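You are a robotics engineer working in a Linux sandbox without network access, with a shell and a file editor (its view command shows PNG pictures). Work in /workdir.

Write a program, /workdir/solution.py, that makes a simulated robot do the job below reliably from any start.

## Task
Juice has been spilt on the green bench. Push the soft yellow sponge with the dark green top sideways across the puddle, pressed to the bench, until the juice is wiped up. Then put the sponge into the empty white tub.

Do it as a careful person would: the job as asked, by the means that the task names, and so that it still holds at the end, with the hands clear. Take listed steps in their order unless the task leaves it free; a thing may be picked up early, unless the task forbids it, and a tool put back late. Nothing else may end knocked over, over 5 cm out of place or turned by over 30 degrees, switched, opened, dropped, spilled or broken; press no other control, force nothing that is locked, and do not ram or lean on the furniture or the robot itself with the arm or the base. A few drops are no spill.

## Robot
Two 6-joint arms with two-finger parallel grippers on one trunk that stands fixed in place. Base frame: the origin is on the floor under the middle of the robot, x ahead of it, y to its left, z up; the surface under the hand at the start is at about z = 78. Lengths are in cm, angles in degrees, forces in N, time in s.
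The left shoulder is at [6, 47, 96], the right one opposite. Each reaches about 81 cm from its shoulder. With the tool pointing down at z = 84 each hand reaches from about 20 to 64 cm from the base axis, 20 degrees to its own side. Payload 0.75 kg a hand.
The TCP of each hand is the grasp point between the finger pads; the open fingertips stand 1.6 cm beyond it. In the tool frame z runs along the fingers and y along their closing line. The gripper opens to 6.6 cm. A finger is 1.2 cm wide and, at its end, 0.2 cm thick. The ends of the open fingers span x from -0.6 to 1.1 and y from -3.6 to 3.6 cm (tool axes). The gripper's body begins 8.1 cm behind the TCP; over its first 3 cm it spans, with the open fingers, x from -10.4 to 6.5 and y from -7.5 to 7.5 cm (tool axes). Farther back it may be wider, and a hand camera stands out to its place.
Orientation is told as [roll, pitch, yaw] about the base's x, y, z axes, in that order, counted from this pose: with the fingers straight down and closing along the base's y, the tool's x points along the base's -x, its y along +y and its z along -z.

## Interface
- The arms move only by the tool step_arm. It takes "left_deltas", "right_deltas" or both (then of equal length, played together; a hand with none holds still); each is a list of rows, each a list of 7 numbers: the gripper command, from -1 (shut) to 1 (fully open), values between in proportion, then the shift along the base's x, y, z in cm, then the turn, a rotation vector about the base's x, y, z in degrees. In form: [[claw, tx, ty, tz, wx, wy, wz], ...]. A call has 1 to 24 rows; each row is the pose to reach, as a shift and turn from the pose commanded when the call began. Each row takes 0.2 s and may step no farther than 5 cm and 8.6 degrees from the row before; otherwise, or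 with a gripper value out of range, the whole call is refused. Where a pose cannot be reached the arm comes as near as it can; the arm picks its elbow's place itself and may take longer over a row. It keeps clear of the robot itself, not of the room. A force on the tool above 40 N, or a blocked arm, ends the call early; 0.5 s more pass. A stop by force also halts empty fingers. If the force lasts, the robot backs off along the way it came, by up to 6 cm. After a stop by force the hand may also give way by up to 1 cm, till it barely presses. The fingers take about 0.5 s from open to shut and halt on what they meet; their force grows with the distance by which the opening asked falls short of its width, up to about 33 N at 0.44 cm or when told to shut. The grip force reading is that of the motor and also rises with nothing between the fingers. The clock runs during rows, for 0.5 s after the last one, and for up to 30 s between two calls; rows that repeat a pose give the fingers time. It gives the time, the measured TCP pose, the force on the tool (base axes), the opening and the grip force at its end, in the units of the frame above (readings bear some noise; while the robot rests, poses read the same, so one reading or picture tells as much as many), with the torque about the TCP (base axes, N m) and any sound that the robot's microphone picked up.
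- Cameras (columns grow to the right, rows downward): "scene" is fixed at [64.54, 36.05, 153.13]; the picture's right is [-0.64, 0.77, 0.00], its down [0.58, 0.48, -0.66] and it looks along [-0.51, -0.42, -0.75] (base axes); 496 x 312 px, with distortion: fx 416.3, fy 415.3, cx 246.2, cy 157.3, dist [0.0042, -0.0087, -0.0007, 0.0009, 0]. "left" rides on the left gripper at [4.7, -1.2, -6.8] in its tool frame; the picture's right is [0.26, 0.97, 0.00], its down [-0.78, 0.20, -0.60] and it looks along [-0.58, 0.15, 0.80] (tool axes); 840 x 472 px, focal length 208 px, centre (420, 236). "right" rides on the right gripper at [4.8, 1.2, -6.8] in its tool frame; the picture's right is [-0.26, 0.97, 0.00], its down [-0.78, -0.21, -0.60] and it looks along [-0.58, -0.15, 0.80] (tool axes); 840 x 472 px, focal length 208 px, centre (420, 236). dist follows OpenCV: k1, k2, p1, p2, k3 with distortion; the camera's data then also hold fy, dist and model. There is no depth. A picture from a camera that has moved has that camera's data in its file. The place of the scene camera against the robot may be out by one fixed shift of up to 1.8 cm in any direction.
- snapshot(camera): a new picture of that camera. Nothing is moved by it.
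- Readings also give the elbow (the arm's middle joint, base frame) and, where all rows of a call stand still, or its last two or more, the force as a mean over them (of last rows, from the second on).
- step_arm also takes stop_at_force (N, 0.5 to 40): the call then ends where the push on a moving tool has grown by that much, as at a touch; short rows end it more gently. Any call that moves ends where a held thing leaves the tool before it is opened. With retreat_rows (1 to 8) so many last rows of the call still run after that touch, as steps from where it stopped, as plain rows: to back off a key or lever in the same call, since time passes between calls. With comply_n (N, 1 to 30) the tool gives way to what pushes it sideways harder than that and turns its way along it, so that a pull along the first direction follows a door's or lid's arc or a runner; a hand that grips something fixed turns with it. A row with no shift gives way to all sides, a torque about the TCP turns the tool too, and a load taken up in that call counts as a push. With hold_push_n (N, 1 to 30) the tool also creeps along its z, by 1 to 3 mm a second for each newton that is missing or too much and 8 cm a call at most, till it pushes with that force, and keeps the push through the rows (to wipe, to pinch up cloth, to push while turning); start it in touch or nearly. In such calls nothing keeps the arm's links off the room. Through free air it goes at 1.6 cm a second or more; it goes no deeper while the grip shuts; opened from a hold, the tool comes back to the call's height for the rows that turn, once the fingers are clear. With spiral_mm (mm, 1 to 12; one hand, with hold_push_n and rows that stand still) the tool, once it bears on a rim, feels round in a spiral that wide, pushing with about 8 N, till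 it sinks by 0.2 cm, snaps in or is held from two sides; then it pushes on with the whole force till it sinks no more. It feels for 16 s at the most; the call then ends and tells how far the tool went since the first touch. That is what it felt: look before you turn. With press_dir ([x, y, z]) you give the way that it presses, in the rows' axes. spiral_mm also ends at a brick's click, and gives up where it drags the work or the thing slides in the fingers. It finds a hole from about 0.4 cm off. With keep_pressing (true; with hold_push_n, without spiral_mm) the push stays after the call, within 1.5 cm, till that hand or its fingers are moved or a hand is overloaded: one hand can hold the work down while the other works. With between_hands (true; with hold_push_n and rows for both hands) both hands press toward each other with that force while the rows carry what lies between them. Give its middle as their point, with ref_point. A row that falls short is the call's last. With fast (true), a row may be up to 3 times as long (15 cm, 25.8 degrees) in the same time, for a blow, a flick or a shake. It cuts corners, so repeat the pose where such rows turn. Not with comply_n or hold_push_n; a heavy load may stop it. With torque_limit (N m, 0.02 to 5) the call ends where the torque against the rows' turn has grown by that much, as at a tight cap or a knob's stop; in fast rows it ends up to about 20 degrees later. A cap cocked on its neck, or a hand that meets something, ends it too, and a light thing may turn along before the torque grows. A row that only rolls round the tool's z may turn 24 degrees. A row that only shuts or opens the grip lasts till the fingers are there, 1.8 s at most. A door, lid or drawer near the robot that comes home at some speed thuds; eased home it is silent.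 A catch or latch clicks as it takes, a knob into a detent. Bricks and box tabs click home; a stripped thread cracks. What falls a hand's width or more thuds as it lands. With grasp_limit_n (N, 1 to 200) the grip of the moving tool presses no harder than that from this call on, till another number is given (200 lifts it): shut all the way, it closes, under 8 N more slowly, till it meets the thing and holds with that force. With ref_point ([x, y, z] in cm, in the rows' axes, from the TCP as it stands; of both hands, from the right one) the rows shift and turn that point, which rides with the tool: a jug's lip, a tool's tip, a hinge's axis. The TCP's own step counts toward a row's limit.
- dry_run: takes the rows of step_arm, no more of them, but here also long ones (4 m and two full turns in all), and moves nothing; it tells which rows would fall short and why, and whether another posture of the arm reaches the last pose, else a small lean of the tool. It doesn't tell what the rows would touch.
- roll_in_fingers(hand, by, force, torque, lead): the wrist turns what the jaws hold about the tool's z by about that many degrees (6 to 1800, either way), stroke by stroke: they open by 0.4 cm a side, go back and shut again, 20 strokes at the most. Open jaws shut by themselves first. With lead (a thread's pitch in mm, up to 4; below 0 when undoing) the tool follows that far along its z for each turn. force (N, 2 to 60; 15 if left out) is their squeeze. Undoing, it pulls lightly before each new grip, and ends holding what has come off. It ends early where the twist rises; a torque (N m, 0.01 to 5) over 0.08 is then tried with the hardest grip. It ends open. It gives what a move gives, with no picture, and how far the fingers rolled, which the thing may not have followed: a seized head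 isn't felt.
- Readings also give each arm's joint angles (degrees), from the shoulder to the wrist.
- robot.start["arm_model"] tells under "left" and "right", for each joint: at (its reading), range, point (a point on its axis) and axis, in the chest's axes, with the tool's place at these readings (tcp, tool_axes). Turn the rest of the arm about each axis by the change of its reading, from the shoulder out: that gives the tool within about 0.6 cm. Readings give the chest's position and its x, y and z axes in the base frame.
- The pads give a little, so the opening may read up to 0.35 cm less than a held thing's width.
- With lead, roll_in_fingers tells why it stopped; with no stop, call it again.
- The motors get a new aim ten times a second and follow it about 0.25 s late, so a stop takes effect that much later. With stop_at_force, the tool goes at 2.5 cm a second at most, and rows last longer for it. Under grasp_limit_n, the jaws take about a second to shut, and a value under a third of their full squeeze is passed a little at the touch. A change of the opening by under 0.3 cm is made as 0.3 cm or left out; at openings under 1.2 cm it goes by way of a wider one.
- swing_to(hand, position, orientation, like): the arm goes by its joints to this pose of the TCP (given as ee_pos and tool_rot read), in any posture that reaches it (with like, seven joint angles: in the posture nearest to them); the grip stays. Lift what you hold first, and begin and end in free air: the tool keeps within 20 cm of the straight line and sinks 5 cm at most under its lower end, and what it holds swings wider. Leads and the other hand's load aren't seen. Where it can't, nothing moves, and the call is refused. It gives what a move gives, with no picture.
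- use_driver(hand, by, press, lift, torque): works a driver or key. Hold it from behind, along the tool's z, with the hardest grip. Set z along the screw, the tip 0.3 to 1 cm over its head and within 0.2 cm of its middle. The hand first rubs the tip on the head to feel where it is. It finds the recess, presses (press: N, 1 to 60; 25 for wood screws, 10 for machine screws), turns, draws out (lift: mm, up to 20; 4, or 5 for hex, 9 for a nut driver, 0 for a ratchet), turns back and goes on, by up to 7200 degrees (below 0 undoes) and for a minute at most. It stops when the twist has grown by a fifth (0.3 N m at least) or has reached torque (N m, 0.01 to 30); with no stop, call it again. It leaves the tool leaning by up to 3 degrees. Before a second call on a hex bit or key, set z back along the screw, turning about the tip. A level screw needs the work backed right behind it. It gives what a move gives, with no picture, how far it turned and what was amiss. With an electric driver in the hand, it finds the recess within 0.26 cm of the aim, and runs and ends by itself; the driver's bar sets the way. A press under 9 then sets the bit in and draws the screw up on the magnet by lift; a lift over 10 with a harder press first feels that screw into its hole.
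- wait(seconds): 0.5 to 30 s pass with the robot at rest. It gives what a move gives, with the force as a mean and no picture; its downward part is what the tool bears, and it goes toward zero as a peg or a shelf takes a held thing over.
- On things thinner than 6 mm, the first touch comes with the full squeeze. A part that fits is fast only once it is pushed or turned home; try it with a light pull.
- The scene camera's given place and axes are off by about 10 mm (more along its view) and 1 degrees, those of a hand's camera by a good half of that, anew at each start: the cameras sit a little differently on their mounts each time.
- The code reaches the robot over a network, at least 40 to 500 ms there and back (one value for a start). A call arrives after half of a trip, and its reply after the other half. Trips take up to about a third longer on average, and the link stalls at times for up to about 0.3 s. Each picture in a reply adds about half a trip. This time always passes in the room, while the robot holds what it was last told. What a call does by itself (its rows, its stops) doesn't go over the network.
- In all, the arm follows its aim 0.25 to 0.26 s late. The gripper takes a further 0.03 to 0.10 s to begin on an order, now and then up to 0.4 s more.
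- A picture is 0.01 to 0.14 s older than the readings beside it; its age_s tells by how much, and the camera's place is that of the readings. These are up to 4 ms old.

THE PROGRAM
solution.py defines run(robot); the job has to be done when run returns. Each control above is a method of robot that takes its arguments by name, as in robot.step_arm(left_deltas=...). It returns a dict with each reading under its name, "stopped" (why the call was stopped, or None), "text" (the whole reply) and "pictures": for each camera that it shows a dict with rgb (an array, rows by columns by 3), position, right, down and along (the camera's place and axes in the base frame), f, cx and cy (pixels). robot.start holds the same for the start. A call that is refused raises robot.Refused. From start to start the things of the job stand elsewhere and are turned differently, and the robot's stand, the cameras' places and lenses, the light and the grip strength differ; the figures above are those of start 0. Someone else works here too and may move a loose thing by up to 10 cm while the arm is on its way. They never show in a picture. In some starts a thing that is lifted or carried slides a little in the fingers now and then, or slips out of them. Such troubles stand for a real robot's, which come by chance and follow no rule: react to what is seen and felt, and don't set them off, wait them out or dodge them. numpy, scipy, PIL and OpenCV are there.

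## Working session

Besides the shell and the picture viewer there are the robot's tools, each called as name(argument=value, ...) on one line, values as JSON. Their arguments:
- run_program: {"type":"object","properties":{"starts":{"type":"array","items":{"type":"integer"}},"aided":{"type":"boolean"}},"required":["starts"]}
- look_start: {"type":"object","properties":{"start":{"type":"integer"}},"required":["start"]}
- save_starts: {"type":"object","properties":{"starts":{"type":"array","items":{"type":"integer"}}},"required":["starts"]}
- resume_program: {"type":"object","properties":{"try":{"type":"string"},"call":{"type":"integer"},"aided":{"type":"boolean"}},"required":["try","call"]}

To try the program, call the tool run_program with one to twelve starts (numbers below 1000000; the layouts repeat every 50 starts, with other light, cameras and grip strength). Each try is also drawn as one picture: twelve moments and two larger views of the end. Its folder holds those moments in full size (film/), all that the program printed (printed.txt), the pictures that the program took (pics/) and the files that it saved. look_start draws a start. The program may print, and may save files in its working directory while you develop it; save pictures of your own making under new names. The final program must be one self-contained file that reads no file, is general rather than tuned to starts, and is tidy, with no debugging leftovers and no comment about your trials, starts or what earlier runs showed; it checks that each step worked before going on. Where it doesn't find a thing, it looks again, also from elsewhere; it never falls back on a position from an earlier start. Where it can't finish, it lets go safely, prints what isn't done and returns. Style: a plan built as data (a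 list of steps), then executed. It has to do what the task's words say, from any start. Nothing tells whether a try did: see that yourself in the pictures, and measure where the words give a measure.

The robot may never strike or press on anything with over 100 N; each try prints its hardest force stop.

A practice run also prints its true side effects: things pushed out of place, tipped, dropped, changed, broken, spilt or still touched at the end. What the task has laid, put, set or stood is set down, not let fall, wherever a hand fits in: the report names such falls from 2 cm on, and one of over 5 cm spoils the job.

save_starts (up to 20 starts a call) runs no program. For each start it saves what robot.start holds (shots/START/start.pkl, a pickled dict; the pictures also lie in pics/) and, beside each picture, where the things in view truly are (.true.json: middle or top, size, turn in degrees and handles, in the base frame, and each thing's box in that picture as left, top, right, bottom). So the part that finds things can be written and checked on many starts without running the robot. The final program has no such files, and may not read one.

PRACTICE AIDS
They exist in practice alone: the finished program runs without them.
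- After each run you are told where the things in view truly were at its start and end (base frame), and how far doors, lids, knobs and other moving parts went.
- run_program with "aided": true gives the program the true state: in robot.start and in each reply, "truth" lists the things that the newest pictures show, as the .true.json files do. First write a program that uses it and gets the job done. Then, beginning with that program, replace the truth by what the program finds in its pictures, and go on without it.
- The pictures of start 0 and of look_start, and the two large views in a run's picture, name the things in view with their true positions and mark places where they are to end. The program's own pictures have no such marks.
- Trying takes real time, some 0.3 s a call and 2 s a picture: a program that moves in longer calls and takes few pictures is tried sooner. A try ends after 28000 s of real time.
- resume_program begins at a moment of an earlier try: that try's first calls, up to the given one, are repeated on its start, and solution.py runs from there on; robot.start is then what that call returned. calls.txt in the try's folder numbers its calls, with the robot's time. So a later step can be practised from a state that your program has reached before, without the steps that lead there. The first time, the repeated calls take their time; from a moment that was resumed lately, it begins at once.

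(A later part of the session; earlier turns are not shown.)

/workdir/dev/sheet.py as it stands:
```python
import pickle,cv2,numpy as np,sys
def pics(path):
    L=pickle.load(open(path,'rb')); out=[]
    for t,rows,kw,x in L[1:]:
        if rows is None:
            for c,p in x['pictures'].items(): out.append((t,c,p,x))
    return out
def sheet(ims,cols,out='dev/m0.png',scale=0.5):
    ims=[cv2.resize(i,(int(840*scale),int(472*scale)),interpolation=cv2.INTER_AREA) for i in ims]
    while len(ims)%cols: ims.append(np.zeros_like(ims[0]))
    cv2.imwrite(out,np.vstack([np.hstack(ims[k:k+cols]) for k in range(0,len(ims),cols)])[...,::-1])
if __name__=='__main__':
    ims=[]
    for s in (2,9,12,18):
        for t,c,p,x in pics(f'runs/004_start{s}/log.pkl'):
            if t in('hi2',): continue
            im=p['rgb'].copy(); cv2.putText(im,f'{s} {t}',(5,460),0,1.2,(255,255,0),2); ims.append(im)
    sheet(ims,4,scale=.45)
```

```bash
cd /workdir && cat dev/tubmoves.py; python3 dev/tubmoves.py 022_start12; cut -c1-220 runs/022_start12/trace.txt | head -230
```

```text
import sys,pickle,numpy as np
np.set_printoptions(suppress=True,linewidth=220,precision=2)
for run in sys.argv[1:]:
    L=pickle.load(open(f'/workdir/runs/{run}/log.pkl','rb')); last=None
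    for tag,k,n,x in L:
        T={t['name']:t for t in x.get('truth') or []}
        if 'spare tub' not in T: continue
        t=T['spare tub']; c=np.r_[t['centre'][:2],t['yaw']]
        if last is not None and (np.linalg.norm(c[:2]-last[:2])>0.25 or abs(c[2]-last[2])>1.5) and k:
            h='left' if 'left_deltas' in k else 'right'
            print(run,n,tag[:22],h,'rows',len(k[h+'_deltas']),np.array(k[h+'_deltas'][-1][:4]),'at',x[h+'_ee_pos'],x[h+'_tool_rot'],'tub',last,'->',c,'sponge',T.get('sponge',{}).get('centre'))
        last=c
DBG step gauge the right hand on the sponge
  #1 snap right
  #2 t2.0 r n4 d[-4.11  6.86 -8.42] -> [38.52, -30.7, 97.96] rot [0.1, 0.1, 26.7] F [2.5, 0.8, 5.8] w 6.59 g 0.1   
  #3 snap right
DBG sight sponge Sighting(shape=Shape(name='sponge', length=9.4, width=6.4, corner=0.8, top=3.2, skirt=0.2, band=3.3), xy=array([ 36.74, -30.77]), yaw=np.float64(28.605687290219652), coverage=1.0, tilt=array([-1.28, -1.8
DBG step clear the right hand
  #4 t3.8 r n4 d[-2.5  -0.17  5.64] -> [36.03, -30.75, 102.04] rot [0.0, 2.5, 0.1] F [0.9, 0.5, -7.7] w 6.59 g 0.0   
DBG step find the tub
  #5 snap left
  #6 t6.2 l n7 d[ 9.68  1.07 -4.55] -> [44.25, 7.19, 97.92] rot [-1.1, -5.6, -45.9] F [-18.7, 17.4, -5.9] w 6.59 g 0.1   
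  #7 snap left
DBG sight white tub Sighting(shape=Shape(name='white tub', length=16.6, width=12.55, corner=2.6, top=5.45, skirt=0.6, band=1.7), xy=array([44.77,  6.07]), yaw=np.float64(5.975100987400391), coverage=0.9722222222222222, t
DBG step clear the left hand
  #8 t9.1 l n9 d[-2.81 24.14  4.5 ] -> [42.0, 30.93, 101.65] rot [-2.4, 1.1, -0.3] F [15.8, -7.4, 2.6] w 6.59 g 0.0   
DBG step look for free bench
  #9 t11.5 r n9 d[-3.04 23.77 -5.32] -> [32.99, -7.29, 97.56] rot [-1.2, 2.1, -0.1] F [-9.8, -15.9, -4.6] w 6.59 g 0.0   
  #10 snap right
  #11 t14.2 r n9 d[2.46 6.34 0.51] -> [35.3, -0.72, 98.05] rot [2.0, -4.0, 57.5] F [-14.7, -20.9, -7.7] w 6.59 g 0.0   
  #12 snap right
DBG step find the juice
  #13 snap right
  #14 t16.6 r n6 d[13.17 -9.51  0.08] -> [48.39, -10.18, 98.05] rot [1.1, -5.8, 41.2] F [-20.5, -18.3, -7.1] w 6.59 g 0.0   
  #15 snap right
DBG puddle [51.03 -7.46] 42.51952199039033
DBG step find the sponge
  #16 t19.1 r n8 d[-11.02 -20.1    0.93] -> [37.7, -30.05, 98.62] rot [1.4, 1.5, 27.7] F [13.3, 8.1, 0.4] w 6.59 g 0.1   
  #17 snap right
DBG sight sponge Sighting(shape=Shape(name='sponge', length=9.4, width=6.4, corner=0.8, top=3.2, skirt=0.2, band=3.3), xy=array([ 36.69, -30.84]), yaw=np.float64(28.624833150488694), coverage=1.0, tilt=array([-1.38, -2.2
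DBG step take the sponge
  #18 t21.1 r n5 d[ -1.22  -0.84 -14.41] -> [36.4, -31.17, 85.4] rot [1.7, 2.2, 28.4] F [1.5, 0.9, 5.7] w 6.59 g 0.0   
  #19 snap right
DBG sight sponge Sighting(shape=Shape(name='sponge', length=9.4, width=6.4, corner=0.8, top=3.2, skirt=0.2, band=3.3), xy=array([ 36.91, -31.6 ]), yaw=np.float64(27.407235329705728), coverage=1.0, tilt=array([-2.36, -1.7
  #20 t22.3 r n1 d[ 0.49 -0.4  -0.4 ] -> [36.8, -31.45, 84.91] rot [2.1, 1.5, 27.5] F [0.1, -0.4, 5.4] w 6.59 g 0.0   
  #21 snap right
DBG sight sponge Sighting(shape=Shape(name='sponge', length=9.4, width=6.4, corner=0.8, top=3.2, skirt=0.2, band=3.3), xy=array([ 36.99, -31.64]), yaw=np.float64(27.40806831902646), coverage=1.0, tilt=array([-2.81, -1.74
FAULT mis-aim right -1
  #22 t23.9 r n3 d[-0.64 -0.89  0.22] -> [36.21, -32.27, 85.07] rot [-16.9, 2.1, 27.7] F [0.2, -0.6, 3.8] w 6.59 g 0.0   
  #23 t25.4 r n4 d[ 0.16  0.09 -1.66] -> [36.27, -32.26, 83.59] rot [-15.4, 1.2, 27.8] F [1.3, 2.0, 5.6] w 6.59 g 0.0   
  #24 t26.6 r n3 d[ 0.2  -0.35 -0.8 ] -> [36.35, -32.53, 82.7] rot [-12.8, 1.9, 27.2] F [-1.5, 2.3, 7.5] w 6.59 g 0.2   
  #25 t27.8 r n3 d[ 0.7  -0.52  0.74] -> [36.76, -33.04, 82.55] rot [-11.2, 1.9, 27.6] F [7.8, 8.4, -2.2] w 6.59 g 0.1   
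  #26 t29.0 r n3 d[ 0.32 -0.55  0.12] -> [37.09, -33.54, 82.63] rot [-7.2, 1.2, 27.1] F [9.8, 9.1, -2.6] w 6.59 g 0.1   
  #27 t31.1 r n7 d[ 0.35 -0.91 -1.37] -> [37.59, -34.35, 82.1] rot [3.3, 1.1, 27.4] F [-11.6, -0.9, 3.8] w 6.59 g 0.0   
  #28 snap right
DBG entry (array([0.91, 0.99]), 0.7777777777777778, np.float64(0.04627637426393132), np.float64(0.6148360657406045))
Could not take the sponge: the fingers did not get round the sponge.
  #29 t33.0 r n5 d[0.4  0.01 4.98] -> [37.6, -34.83, 85.62] rot [3.3, 1.7, 27.4] F [1.2, -0.1, -9.2] w 6.59 g 0.0   
DBG step find the sponge
  #30 t34.6 r n5 d[ 0.02  3.7  12.48] -> [38.07, -31.18, 97.88] rot [2.3, 1.6, 26.4] F [1.9, -0.7, -8.5] w 6.59 g 0.0   
  #31 snap right
DBG sight sponge Sighting(shape=Shape(name='sponge', length=9.4, width=6.4, corner=0.8, top=3.2, skirt=0.2, band=3.3), xy=array([ 37.57, -32.58]), yaw=np.float64(29.622944395369714), coverage=1.0, tilt=array([-1.37, -2.9
DBG step take the sponge
  #32 t36.8 r n5 d[ -0.83  -1.73 -13.96] -> [37.29, -32.74, 85.69] rot [1.9, 2.6, 29.9] F [-0.7, 1.1, 6.3] w 6.59 g 0.0   
  #33 snap right
DBG sight sponge Sighting(shape=Shape(name='sponge', length=9.4, width=6.4, corner=0.8, top=3.2, skirt=0.2, band=3.3), xy=array([ 37.69, -33.48]), yaw=np.float64(28.578658808587083), coverage=1.0, tilt=array([-2.56, -2.0
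  #34 t38.0 r n1 d[ 0.32 -0.58 -0.65] -> [37.63, -33.28, 85.12] rot [2.7, 1.8, 28.4] F [1.0, 0.4, 5.8] w 6.59 g 0.1   
  #35 snap right
DBG sight sponge Sighting(shape=Shape(name='sponge', length=9.4, width=6.4, corner=0.8, top=3.2, skirt=0.2, band=3.3), xy=array([ 37.79, -33.43]), yaw=np.float64(28.5464951464285), coverage=1.0, tilt=array([-2.64, -1.82]
  #36 t39.6 r n3 d[-1.47  0.6   0.04] -> [36.46, -32.59, 85.08] rot [-17.1, 1.9, 29.0] F [0.3, -0.8, 4.9] w 6.59 g 0.0   
  #37 t41.0 r n4 d[-0.09  0.1  -1.64] -> [36.17, -32.49, 83.47] rot [-15.6, 1.8, 28.4] F [0.0, 2.0, 6.2] w 6.59 g 0.0   
  #38 t42.3 r n3 d[ 0.3  -0.42 -0.66] -> [36.51, -32.84, 82.76] rot [-13.1, 1.5, 28.5] F [0.1, 1.0, 6.8] w 6.59 g 0.0   
  #39 t43.3 r n2 d[ 0.52 -0.54  0.59] -> [36.68, -33.64, 82.43] rot [-11.0, 1.9, 28.6] F [9.8, 6.8, -3.8] w 6.59 g 0.0   
  #40 t44.5 r n3 d[ 0.8  -0.05  0.51] -> [37.09, -33.84, 82.49] rot [-7.4, 1.7, 28.4] F [-0.5, 1.3, -8.7] w 6.59 g 0.0   
  #41 t46.5 r n7 d[ 0.15 -1.04 -1.29] -> [37.64, -34.71, 82.39] rot [3.1, 0.8, 28.3] F [-11.5, -3.7, 1.6] w 6.59 g 0.0   
  #42 snap right
DBG entry (array([0.89, 0.09]), 0.9166666666666666, np.float64(-0.03829719318929484), np.float64(3.3510733232131713))
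  #43 t48.2 r n4 d[-0.56 -0.17 -1.9 ] -> [37.33, -34.87, 80.63] rot [2.8, 1.5, 28.7] F [-6.3, -1.2, 4.0] w 6.59 g 0.1   
DBG held_at [ 37.33 -34.87  80.57  28.66  -0.05  -0.06] [-2.64 -1.82] -0.05746927258351013
  #44 t49.9 r n3 d[0. 0. 0.] -> [37.33, -34.87, 80.58] rot [2.9, 1.6, 28.7] F [0.1, -0.3, 4.7] w 3.74 g 8.7   
  #45 t51.4 r n2 d[0.71 0.22 4.27] -> [37.48, -34.86, 83.54] rot [2.7, 2.0, 28.8] F [0.3, -0.3, -11.3] w 3.91 g 7.5   
DBG step wipe the juice up
  #46 snap left
DBG watch left Sighting(shape=Shape(name='white tub', length=16.6, width=12.55, corner=2.6, top=5.45, skirt=0.6, band=1.7), xy=array([46.25,  6.01]), yaw=np.float64(6.031254147504345), coverage=0.8333333333333334, tilt=a
  #47 t55.7 r n16 d[18.09 19.95 -1.13] -> [55.83, -14.7, 83.06] rot [3.1, -10.6, 40.7] F [-20.7, -11.7, 0.5] w 3.91 g 7.0   
  #48 snap right
  #49 t57.4 r n4 d[-0.08 -0.2  -2.89] -> [56.0, -14.7, 80.84] rot [3.2, -10.9, 40.8] F [-2.9, -2.4, 6.3] w 3.91 g 7.3   
  #50 t59.2 r n6 d[0. 0. 0.] -> [56.14, -14.62, 80.46] rot [3.1, -11.4, 40.8] F [4.8, 3.6, 8.1] w 3.91 g 7.6 P  
  #51 snap left
DBG watch left Sighting(shape=Shape(name='white tub', length=16.6, width=12.55, corner=2.6, top=5.45, skirt=0.6, band=1.7), xy=array([46.22,  5.99]), yaw=np.float64(5.950314603574695), coverage=0.8333333333333334, tilt=a
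DBG stroke [ 55.96 -14.75  48.36  -6.12] 41.420092540624104 12.0
  #52 t63.0 r n13 d[-7.74  8.45  0.01] -> [50.66, -8.39, 80.11] rot [1.0, -10.6, 40.0] F [11.9, -5.5, 10.3] w 4.01 g 10.3 P  
  #53 snap left
DBG watch left Sighting(shape=Shape(name='white tub', length=16.6, width=12.55, corner=2.6, top=5.45, skirt=0.6, band=1.7), xy=array([46.09,  6.03]), yaw=np.float64(6.010882218227726), coverage=0.8055555555555556, tilt=a
DBG stroke [ 50.79  -5.97  57.41 -13.47] 41.420092540624104 12.0
  #54 t66.6 r n13 d[ 6.74 -5.03 -0.03] -> [54.06, -9.75, 80.03] rot [5.3, -10.2, 42.3] F [-22.7, -7.8, 8.0] w 3.95 g 9.0 P  
  #55 snap left
DBG watch left Sighting(shape=Shape(name='white tub', length=16.6, width=12.55, corner=2.6, top=5.45, skirt=0.6, band=1.7), xy=array([46.05,  5.97]), yaw=np.float64(6.308303104058823), coverage=0.7777777777777778, tilt=a
DBG stroke [ 54.52 -16.02  45.92  -6.27] 41.420092540624104 12.0
  #56 t70.6 r n20 d[-8.13  3.42  0.06] -> [53.63, -14.75, 80.04] rot [0.6, -11.3, 39.0] F [-6.0, -2.7, 0.5] w 3.91 g 6.7 P stopped in row 15 (right hand): the held thing left the tool; the commanded pose is now the measu
  #57 t74.3 r n15 d[-7.71  8.48 -0.01] -> [47.63, -7.41, 80.03] rot [1.7, -11.9, 40.4] F [-4.5, -14.6, 9.3] w 3.95 g 8.8 P  
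  #58 t75.3 r n2 d[0.24 0.19 4.63] -> [46.02, -6.75, 80.92] rot [2.2, -9.1, 40.9] F [0.6, 0.3, -8.6] w 3.91 g 7.5   
  #59 t76.3 r n2 d[ 1.73 -0.86  2.71] -> [47.7, -7.32, 83.64] rot [1.5, -11.7, 40.4] F [1.2, 1.8, -8.1] w 3.91 g 7.4   
DBG step see which hand is to take over
  #60 snap left
DBG watch left Sighting(shape=Shape(name='white tub', length=16.6, width=12.55, corner=2.6, top=5.45, skirt=0.6, band=1.7), xy=array([46.2 ,  6.08]), yaw=np.float64(5.830654257541229), coverage=0.8055555555555556, tilt=a
DBG step set the sponge down
DBG relay (np.float64(-1.5969512695002348), array([31.5 , -5.9 , 80.57, 90.  , -0.05,  0.  ]), array([ 31.5,  -5. ,  85. , -90. ,  12. ,   0. ]))
  #61 t80.0 r n11 d[-16.62   1.39  -1.5 ] -> [31.67, -5.73, 85.11] rot [4.2, -1.4, 90.0] F [-9.9, -14.5, 0.4] w 3.91 g 7.1   
  #62 t80.8 r n1 d[-0.34 -0.45 -1.9 ] -> [31.5, -5.98, 83.67] rot [3.5, 0.3, 90.1] F [1.3, 1.7, 4.9] w 3.91 g 7.0   
  #63 t82.2 r n4 d[-0.03  0.03 -2.93] -> [31.39, -5.98, 80.82] rot [2.7, 0.3, 90.0] F [2.2, 1.7, 6.0] w 3.91 g 7.9   
  #64 t83.7 r n3 d[0. 0. 0.] -> [31.34, -6.02, 80.6] rot [2.8, 0.4, 89.9] F [-0.1, 0.7, 4.5] w 6.59 g 0.1   
  #65 t84.7 r n2 d[ 0.43 -0.59  1.34] -> [31.27, -6.96, 79.95] rot [3.4, 1.0, 90.0] F [11.0, 16.3, -5.6] w 6.59 g 0.1   
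  #66 t85.7 r n2 d[ 0.06 -1.    0.64] -> [31.32, -7.82, 80.65] rot [2.7, 0.3, 89.9] F [9.4, 15.5, -5.6] w 6.59 g 0.1   
  #67 t86.9 r n3 d[-0.05 -1.74 -0.06] -> [31.46, -9.6, 80.67] rot [2.8, 0.2, 89.9] F [9.5, 13.6, -6.5] w 6.59 g 0.0   
  #68 t88.4 r n4 d[-0.15 -1.92 -0.09] -> [31.23, -11.52, 80.72] rot [2.8, 0.0, 89.9] F [9.4, 14.1, -5.4] w 6.59 g 0.0   
  #69 snap right
DBG between 0.0
  #70 t90.7 r n7 d[0.21 0.21 5.73] -> [31.43, -11.39, 86.08] rot [3.0, 0.0, 90.1] F [-0.2, 0.6, -8.9] w 6.59 g 0.1   
DBG step check that the bench is dry
  #71 t93.3 r n10 d[17.07  1.5  10.61] -> [48.58, -9.49, 97.97] rot [1.4, -10.4, 40.8] F [-19.4, -16.4, -6.0] w 6.59 g 0.1   
  #72 snap right
DBG left []
DBG step choose the hand for the tub
  #73 snap left
DBG watch left Sighting(shape=Shape(name='white tub', length=16.6, width=12.55, corner=2.6, top=5.45, skirt=0.6, band=1.7), xy=array([46.3 ,  6.02]), yaw=np.float64(5.628958356902866), coverage=0.8888888888888888, tilt=a
DBG step clear the other hand
  #74 t96.3 r n8 d[ -7.13 -21.52   4.97] -> [42.35, -30.62, 102.59] rot [1.4, 3.1, 0.0] F [14.2, 7.2, 1.4] w 6.59 g 0.0   
DBG step look into the tub
  #75 t98.7 l n9 d[  2.56 -24.73  -5.29] -> [44.15, 6.73, 96.78] rot [-3.3, -6.0, -46.6] F [-18.7, 19.0, -6.7] w 6.59 g 0.0   
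  #76 snap left
DBG sight white tub Sighting(shape=Shape(name='white tub', length=16.6, width=12.55, corner=2.6, top=5.45, skirt=0.6, band=1.7), xy=array([44.84,  6.07]), yaw=np.float64(6.2763471824743196), coverage=0.9444444444444444, 
  #77 snap left
DBG in tub 0.0 0.0
DBG step find the sponge again
  #78 t101.3 l n6 d[-13.41 -10.05   0.86] -> [30.99, -3.45, 97.71] rot [-2.9, -8.6, -63.4] F [-12.6, 24.7, -7.0] w 6.59 g 0.1   
  #79 snap left
DBG sight sponge Sighting(shape=Shape(name='sponge', length=9.4, width=6.4, corner=0.8, top=3.2, skirt=0.2, band=3.3), xy=array([31.28, -5.66]), yaw=np.float64(96.51167511944561), coverage=0.7222222222222222, tilt=array(
DBG step take the sponge up
  #80 t103.3 l n5 d[  0.34  -1.82 -13.23] -> [31.13, -5.41, 84.89] rot [-3.8, -13.5, -82.6] F [0.0, -2.8, 5.9] w 6.59 g 0.0   
  #81 snap left
DBG sight sponge Sighting(shape=Shape(name='sponge', length=9.4, width=6.4, corner=0.8, top=3.2, skirt=0.2, band=3.3), xy=array([31.13, -5.47]), yaw=np.float64(97.5902693324501), coverage=0.6944444444444444, tilt=array([
FAULT mis-aim left -1
  #82 t104.9 l n3 d[-3.38  0.42  1.9 ] -> [27.87, -4.51, 84.21] rot [16.6, -11.2, -86.2] F [7.2, -22.0, -5.0] w 6.59 g 0.0   
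  #83 t105.7 l n1 d[-0.12 -0.08  0.96] -> [27.76, -4.59, 85.07] rot [17.5, -11.7, -86.1] F [6.3, -14.5, -6.5] w 6.59 g 0.0   
  #84 t107.2 l n4 d[ 0.11  0.25 -3.05] -> [27.67, -4.63, 84.54] rot [15.4, -12.9, -85.6] F [-1.9, 1.5, 4.3] w 6.59 g 0.0   
  #85 t108.8 l n5 d[ 0.72 -0.43 -1.13] -> [28.33, -4.81, 83.17] rot [12.9, -13.0, -84.6] F [-7.0, 16.2, 3.0] w 6.59 g 0.1   
  #86 t109.8 l n2 d[ 0.53  0.49 -0.41] -> [28.83, -4.42, 82.82] rot [11.2, -12.4, -84.9] F [-8.0, 19.1, 1.9] w 6.59 g 0.0   
  #87 t111.2 l n3 d[ 0.52 -0.04 -0.21] -> [29.3, -4.52, 82.66] rot [6.7, -12.5, -83.9] F [-6.3, 14.1, 2.0] w 6.59 g 0.2   
  #88 t113.2 l n7 d[ 0.96  0.18 -0.59] -> [30.34, -4.48, 82.4] rot [-3.2, -13.5, -81.4] F [-9.8, 19.0, 3.6] w 6.59 g 0.1   
  #89 snap left
DBG entry (array([0.94, 1.47]), 0.8055555555555556, np.float64(-0.4826712319806741), np.float64(-0.1375174212526673))
Could not take the sponge up: the fingers did not get round the sponge.
  #90 t115.2 l n5 d[ 0.27 -0.19  5.36] -> [30.34, -4.18, 84.63] rot [-3.5, -11.7, -81.0] F [0.7, 0.7, -9.0] w 6.59 g 0.1   
  #91 t116.2 l n2 d[-0.24 -0.16  1.18] -> [30.25, -4.51, 86.3] rot [-3.6, -13.6, -81.7] F [11.3, -23.9, -3.2] w 6.59 g 0.1   
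DBG step choose the hand for the tub
  #92 snap left
DBG watch left Sighting(shape=Shape(name='white tub', length=16.6, width=12.55, corner=2.6, top=5.45, skirt=0.6, band=1.7), xy=array([45.06,  6.85]), yaw=np.float64(6.7240461824931925), coverage=0.3333333333333333, tilt=
  #93 snap right
DBG watch right Sighting(shape=Shape(name='white tub', length=16.6, width=12.55, corner=2.6, top=5.45, skirt=0.6, band=1.7), xy=array([49.02,  7.49]), yaw=np.float64(-2.1841470183008243), coverage=0.3888888888888889, til
DBG step clear the other hand
  #94 t117.9 r n1 d[ 0.08 -0.13 -0.75] -> [42.17, -30.89, 101.89] rot [1.6, 2.5, -0.4] F [16.1, 6.9, 4.5] w 6.59 g 0.1   
DBG step look into the tub
  #95 t120.4 l n9 d[14.   11.47 10.68] -> [44.28, 6.62, 99.18] rot [-2.1, -6.6, -46.5] F [-20.2, 20.3, -8.3] w 6.59 g 0.1   
  #96 snap left
DBG sight white tub Sighting(shape=Shape(name='white tub', length=16.6, width=12.55, corner=2.6, top=5.45, skirt=0.6, band=1.7), xy=array([44.98,  5.97]), yaw=np.float64(5.9566468361630855), coverage=0.9444444444444444, 
  #97 snap left
DBG in tub 0.0 0.0
DBG step find the sponge again
  #98 t123.0 l n6 d[-14.34 -10.79  -1.54] -> [30.25, -3.81, 97.64] rot [-3.8, -7.7, -63.6] F [-11.4, 23.5, -5.5] w 6.59 g 0.0   
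  #99 snap left
DBG sight sponge Sighting(shape=Shape(name='sponge', length=9.4, width=6.4, corner=0.8, top=3.2, skirt=0.2, band=3.3), xy=array([31.53, -5.86]), yaw=np.float64(102.28872486157601), coverage=0.8611111111111112, tilt=array
DBG step take the sponge up
  #100 t125.1 l n5 d[  1.41  -1.62 -13.05] -> [31.6, -5.72, 84.8] rot [-3.1, -12.3, -77.0] F [2.1, -5.2, 5.6] w 6.59 g 0.1   
  #101 snap left
DBG sight sponge Sighting(shape=Shape(name='sponge', length=9.4, width=6.4, corner=0.8, top=3.2, skirt=0.2, band=3.3), xy=array([31.46, -5.46]), yaw=np.float64(103.33632188155956), coverage=0.7777777777777778, tilt=array
  #102 t126.7 l n3 d[-1.92  0.78  1.93] -> [29.71, -4.56, 84.18] rot [17.3, -10.9, -80.7] F [8.7, -23.2, -4.2] w 6.59 g 0.0   
  #103 t127.5 l n1 d[-0.04 -0.04  0.92] -> [29.75, -4.67, 85.18] rot [17.7, -11.8, -80.9] F [7.8, -19.5, -5.2] w 6.59 g 0.0   
  #104 t129.2 l n5 d[ 0.01  0.48 -3.29] -> [29.55, -4.56, 84.33] rot [15.3, -13.0, -79.3] F [1.1, -4.9, 4.6] w 6.59 g 0.0   
  #105 t130.8 l n5 d[ 0.76 -0.38 -1.  ] -> [30.11, -4.7, 83.14] rot [13.1, -12.5, -79.4] F [-7.3, 18.6, 1.2] w 6.59 g 0.1   
  #106 t132.0 l n3 d[ 0.69  0.38 -0.42] -> [30.83, -4.46, 82.78] rot [11.6, -12.4, -78.8] F [-9.4, 19.0, 1.5] w 6.59 g 0.1   
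  #107 t133.2 l n3 d[ 0.36  0.39 -0.3 ] -> [31.15, -4.04, 82.5] rot [7.2, -12.0, -78.2] F [-10.0, 19.5, 1.0] w 6.59 g 0.1   
  #108 t135.2 l n7 d[ 0.98  0.   -0.52] -> [32.13, -4.06, 81.97] rot [-3.2, -12.7, -75.8] F [-12.2, 19.2, 1.7] w 6.59 g 0.0   
  #109 snap left
DBG entry (array([ 1.16, -0.23]), 0.8333333333333334, np.float64(-0.018844890696617156), np.float64(-3.8464118213609595))
  #110 t136.8 l n3 d[-0.05  0.2  -1.54] -> [32.14, -4.18, 80.94] rot [-3.4, -12.8, -76.1] F [0.3, -1.7, 7.5] w 6.59 g 0.2   
DBG held_at [ 32.14  -4.18  80.84 -76.84  12.26  -0.34] [ 3.02 -0.17] -0.10259516349902592
  #111 t138.2 l n3 d[0. 0. 0.] -> [32.09, -4.2, 80.86] rot [-3.4, -12.8, -76.1] F [-9.8, 15.3, 5.5] w 3.91 g 7.8   
  #112 t139.9 l n2 d[ 0.34 -0.4   5.  ] -> [32.38, -3.76, 82.73] rot [-3.3, -11.1, -75.9] F [-4.1, 5.8, -0.7] w 3.95 g 6.4  stopped in row 2 (left hand): the held thing left the tool; the commanded pose is now the measur
  #113 t140.8 l n1 d[-0.47 -0.58  1.79] -> [31.98, -4.06, 82.76] rot [-3.8, -11.8, -76.1] F [13.4, -23.8, -5.1] w 3.95 g 6.4   
DBG step put the sponge into the tub
  #114 t142.0 l n3 d[ 0.21 -0.05  6.08] -> [32.07, -4.15, 88.29] rot [-3.5, -11.8, -76.2] F [0.5, -0.4, -8.8] w 3.95 g 5.8   
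  #115 t145.0 l n12 d[ 9.89 10.16 -1.45] -> [41.92, 5.42, 89.86] rot [0.2, -7.1, 5.6] F [-14.5, 18.1, -2.0] w 3.95 g 6.0   
  #116 t145.9 l n1 d[-0.27  0.1  -0.43] -> [41.72, 5.67, 87.81] rot [-1.3, -5.0, 6.6] F [15.0, -18.7, -1.5] w 3.95 g 5.8   
  #117 snap left
DBG tub 0.0 Sighting(shape=Shape(name='white tub', length=16.6, width=12.55, corner=2.6, top=5.45, skirt=0.6, band=1.7), xy=array([44.78,  6.7 ]), yaw=np.float64(6.874533171879431), coverage=0.5555555555555556, tilt=arra
  #118 t147.7 l n4 d[ 2.83  1.02 -0.99] -> [44.4, 6.55, 88.47] rot [-2.0, -5.5, 7.1] F [-17.3, 18.4, -1.9] w 3.95 g 6.0   
  #119 t148.5 l n1 d[ 0.3   0.12 -0.68] -> [44.83, 6.6, 88.22] rot [-2.5, -5.8, 7.1] F [2.1, -3.6, 5.7] w 3.95 g 5.8   
  #120 t150.7 l n8 d[-0.62  0.32 -6.68] -> [44.32, 7.05, 81.68] rot [-1.0, -5.7, 7.0] F [2.6, -2.8, 6.1] w 3.95 g 6.2   
  #121 t151.6 l n1 d[ 0.35 -0.64  0.64] -> [44.38, 6.72, 81.77] rot [-1.7, -5.2, 7.1] F [-15.4, 15.9, 2.2] w 3.95 g 6.7   
  #122 t154.4 l n3 d[0. 0. 0.] -> [44.51, 6.62, 81.7] rot [-1.7, -5.0, 7.0] F [-3.6, 4.2, 3.4] w 6.59 g 0.1   
  #123 t155.5 l n2 d[-0.84 -0.3   1.1 ] -> [43.88, 6.68, 81.36] rot [-1.5, -4.9, 7.1] F [18.9, -18.1, -1.6] w 6.54 g 0.0   
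  #124 t156.7 l n3 d[-1.26 -0.26  0.33] -> [42.59, 6.42, 81.36] rot [-1.3, -5.1, 7.2] F [17.8, -18.5, -3.7] w 6.55 g 0.1   
  #125 t157.9 l n3 d[-1.67 -0.24  0.33] -> [40.75, 6.2, 81.4] rot [-1.2, -4.9, 6.7] F [16.5, -18.1, -5.4] w 6.59 g 0.0   
  #126 t159.2 l n3 d[-1.71 -0.22  0.29] -> [39.06, 5.94, 81.76] rot [-1.2, -4.7, 6.8] F [14.7, -18.6, -4.7] w 6.59 g 0.0   
  #127 snap left
DBG between 6.0
  #128 t160.5 l n2 d[ 0.97  0.35 -0.98] -> [39.81, 6.02, 82.25] rot [-1.8, -4.6, 6.8] F [-9.7, 10.9, -2.6] w 6.59 g 0.1   
  #129 t161.7 l n3 d[ 1.25  0.24 -0.34] -> [41.13, 6.03, 82.48] rot [-2.0, -5.4, 6.8] F [-13.3, 16.3, 0.3] w 6.59 g 0.1   
  #130 t163.1 l n3 d[ 1.37  0.29 -0.45] -> [42.58, 6.36, 82.0] rot [-1.6, -4.9, 7.1] F [-14.5, 17.4, 1.6] w 6.59 g 0.1   
  #131 t164.6 l n4 d[1.91 0.26 0.19] -> [44.52, 6.61, 82.21] rot [-1.4, -4.8, 7.1] F [-16.5, 16.4, 1.4] w 6.59 g 0.1   
  #132 t165.6 l n2 d[-0.92 -0.36  1.1 ] -> [43.67, 6.7, 81.45] rot [-1.1, -4.5, 7.0] F [18.3, -19.8, -4.3] w 6.57 g 0.0   
  #133 t166.8 l n3 d[-1.02 -0.26  0.75] -> [42.57, 6.42, 81.8] rot [-1.1, -4.5, 7.0] F [16.3, -18.1, -5.9] w 6.59 g 0.2   
  #134 t168.0 l n3 d[-1.58 -0.19  0.4 ] -> [41.01, 6.2, 82.33] rot [-1.3, -5.2, 7.1] F [16.9, -18.5, -4.7] w 6.59 g 0.0   
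  #135 t169.5 l n4 d[-2.04 -0.28 -0.15] -> [38.98, 5.97, 82.31] rot [-1.2, -5.1, 6.7] F [14.8, -18.3, -5.2] w 6.59 g 0.1   
  #136 snap left
DBG between 6.0
  #137 t170.8 l n2 d[ 0.99  0.31 -1.19] -> [39.82, 5.89, 82.85] rot [-2.4, -5.2, 7.0] F [-11.4, 14.8, -0.2] w 6.59 g 0.0   
  #138 t172.0 l n3 d[ 1.16  0.41 -0.9 ] -> [40.96, 6.2, 82.29] rot [-1.5, -5.2, 6.6] F [-13.4, 16.3, 2.9] w 6.59 g 0.0   
  #139 t173.2 l n3 d[ 1.52  0.14 -0.65] -> [42.67, 6.41, 81.63] rot [-1.3, -5.0, 6.9] F [-15.7, 17.5, 1.5] w 6.59 g 0.1   
  #140 t174.6 l n4 d[ 1.8   0.19 -0.34] -> [44.26, 6.5, 81.36] rot [-1.8, -4.7, 7.0] F [-17.5, 16.2, 2.8] w 6.57 g 0.1   
  #141 t175.7 l n2 d[-0.85 -0.34  1.1 ] -> [44.1, 6.56, 81.35] rot [-2.0, -5.4, 7.6] F [18.7, -18.0, 0.3] w 6.52 g 0.1   
  #142 t176.9 l n3 d[-1.71 -0.27 -0.02] -> [42.56, 6.52, 81.31] rot [-1.8, -4.6, 7.5] F [18.6, -17.5, 0.5] w 6.52 g 0.1   
  #143 t178.1 l n3 d[-1.58 -0.27  0.01] -> [40.93, 6.16, 81.32] rot [-1.6, -5.2, 6.9] F [17.2, -16.7, 0.0] w 6.50 g 0.0   
  #144 t179.6 l n4 d[-1.91 -0.21 -0.03] -> [39.05, 5.94, 81.29] rot [-1.3, -5.0, 7.0] F [16.9, -15.8, 0.8] w 6.50 g 0.1   
  #145 snap left
DBG between 6.0
  #146 t181.9 l n7 d[ 0.08 -0.21  5.25] -> [38.44, 5.86, 85.07] rot [-0.2, -3.9, 6.2] F [1.2, 0.1, -9.0] w 6.59 g 0.1   
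DBG step check that the sponge is in the tub
  #147 t184.6 l n10 d[ 5.64  1.92 11.56] -> [44.29, 7.1, 99.14] rot [-5.4, -5.5, -45.6] F [-21.4, 18.8, -8.7] w 6.59 g 0.1   
  #148 snap left
DBG sight white tub Sighting(shape=Shape(name='white tub', length=16.6, width=12.55, corner=2.6, top=5.45, skirt=0.6, band=1.7), xy=array([35.74,  4.47]), yaw=np.float64(4.142438955306382), coverage=0.6111111111111112, t
  #149 t186.2 l n3 d[-8.23 -3.25 -0.02] -> [36.38, 3.51, 97.09] rot [-2.7, 1.1, -55.2] F [18.0, -25.1, 2.9] w 6.59 g 0.1   
  #150 snap left
DBG sight white tub Sighting(shape=Shape(name='white tub', length=16.6, width=12.55, corner=2.6, top=5.45, skirt=0.6, band=1.7), xy=array([35.54,  5.32]), yaw=np.float64(4.367828209925512), coverage=0.8055555555555556, t
  #151 snap left
DBG in tub 50.677734 0.0
DBG step withdraw
  #152 t189.5 l n10 d[-1.97 27.53  4.73] -> [34.43, 30.92, 103.52] rot [-2.2, 0.7, -0.1] F [13.2, -8.4, 2.7] w 6.59 g 0.1   
The juice is wiped up and the sponge is in the tub.
```

View /workdir/runs/022_start12/film.png

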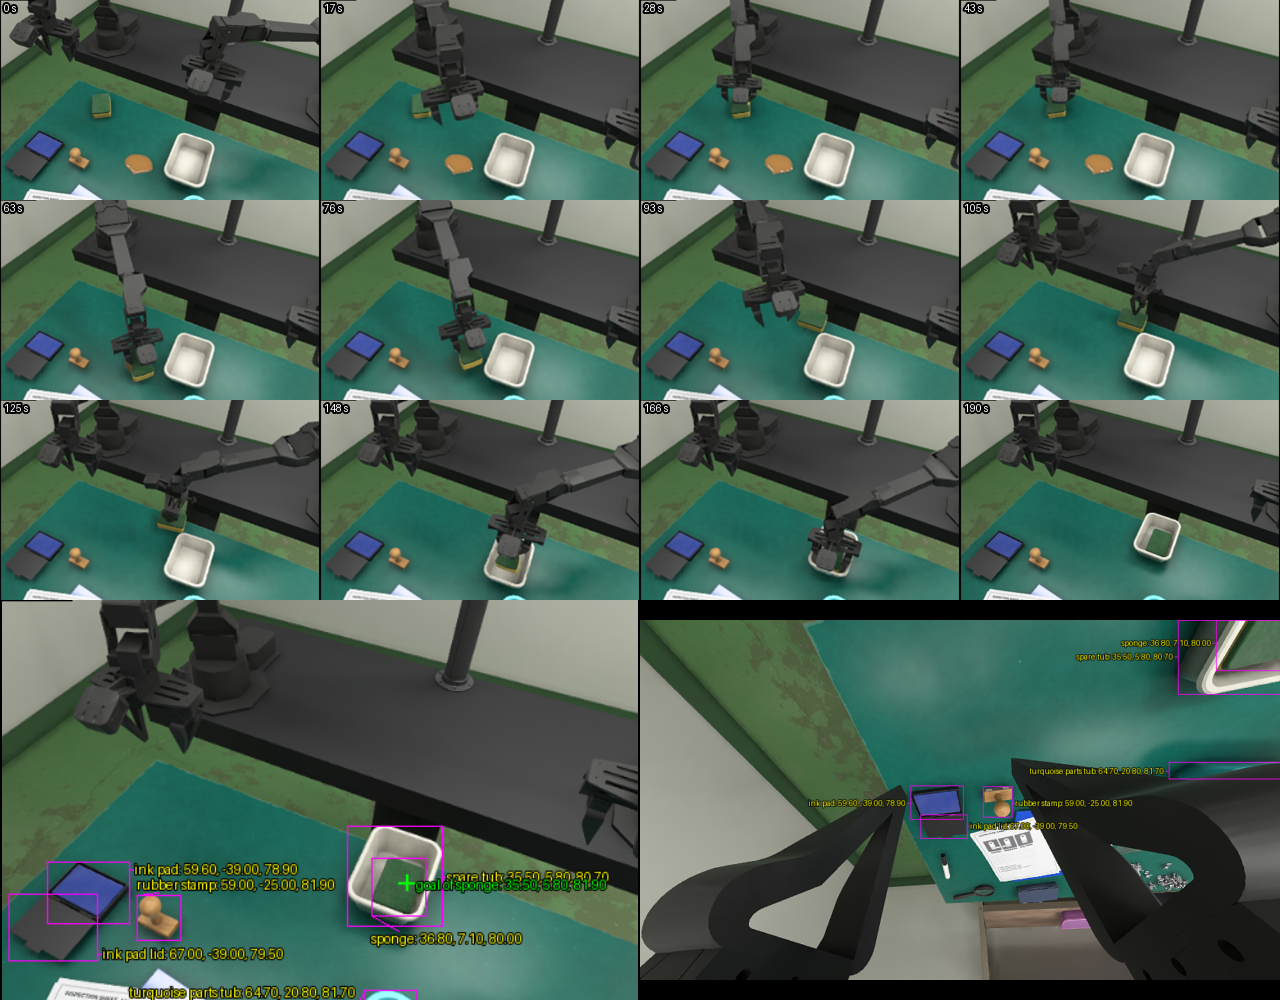

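```bash
cd /workdir && cat dev/pics.py && python3 dev/pics.py 2 0.9 022_start12:109,117,127,136,145,148; ls runs/022_start12/film
```

```text
import sys,pickle,cv2,numpy as np
sys.path.insert(0,'/workdir/dev')
from sheet import sheet
def snaps(run):
    out={}
    for t,k,n,x in pickle.load(open(f'/workdir/runs/{run}/log.pkl','rb'))[1:]:
        if k is None:
            for c,p in x['pictures'].items(): out[n]=cv2.imdecode(p['rgb'],1)
    return out
if __name__=='__main__':
    # pics.py cols scale run:n,n,... run:...
    ims=[]
    for a in sys.argv[3:]:
        run,ns=a.split(':'); S=snaps(run)
        for n in (S if ns=='all' else ns.split(',')):
            if str(n).startswith('f'):
                import glob; im=cv2.imread(glob.glob(f'/workdir/runs/{run}/film/{int(n[1:]):02d}_*')[0])[...,::-1].copy()
            else: im=S[int(n)].copy()
            cv2.putText(im,f'{run} {n}',(5,im.shape[0]-10),0,1.0,(255,255,0),2); ims.append(im)
    sheet(ims,int(sys.argv[1]),scale=float(sys.argv[2]))
00_0s.png
01_17s.png
02_28s.png
03_43s.png
04_63s.png
05_76s.png
06_93s.png
07_105s.png
08_125s.png
09_148s.png
10_166s.png
11_190s.png
```

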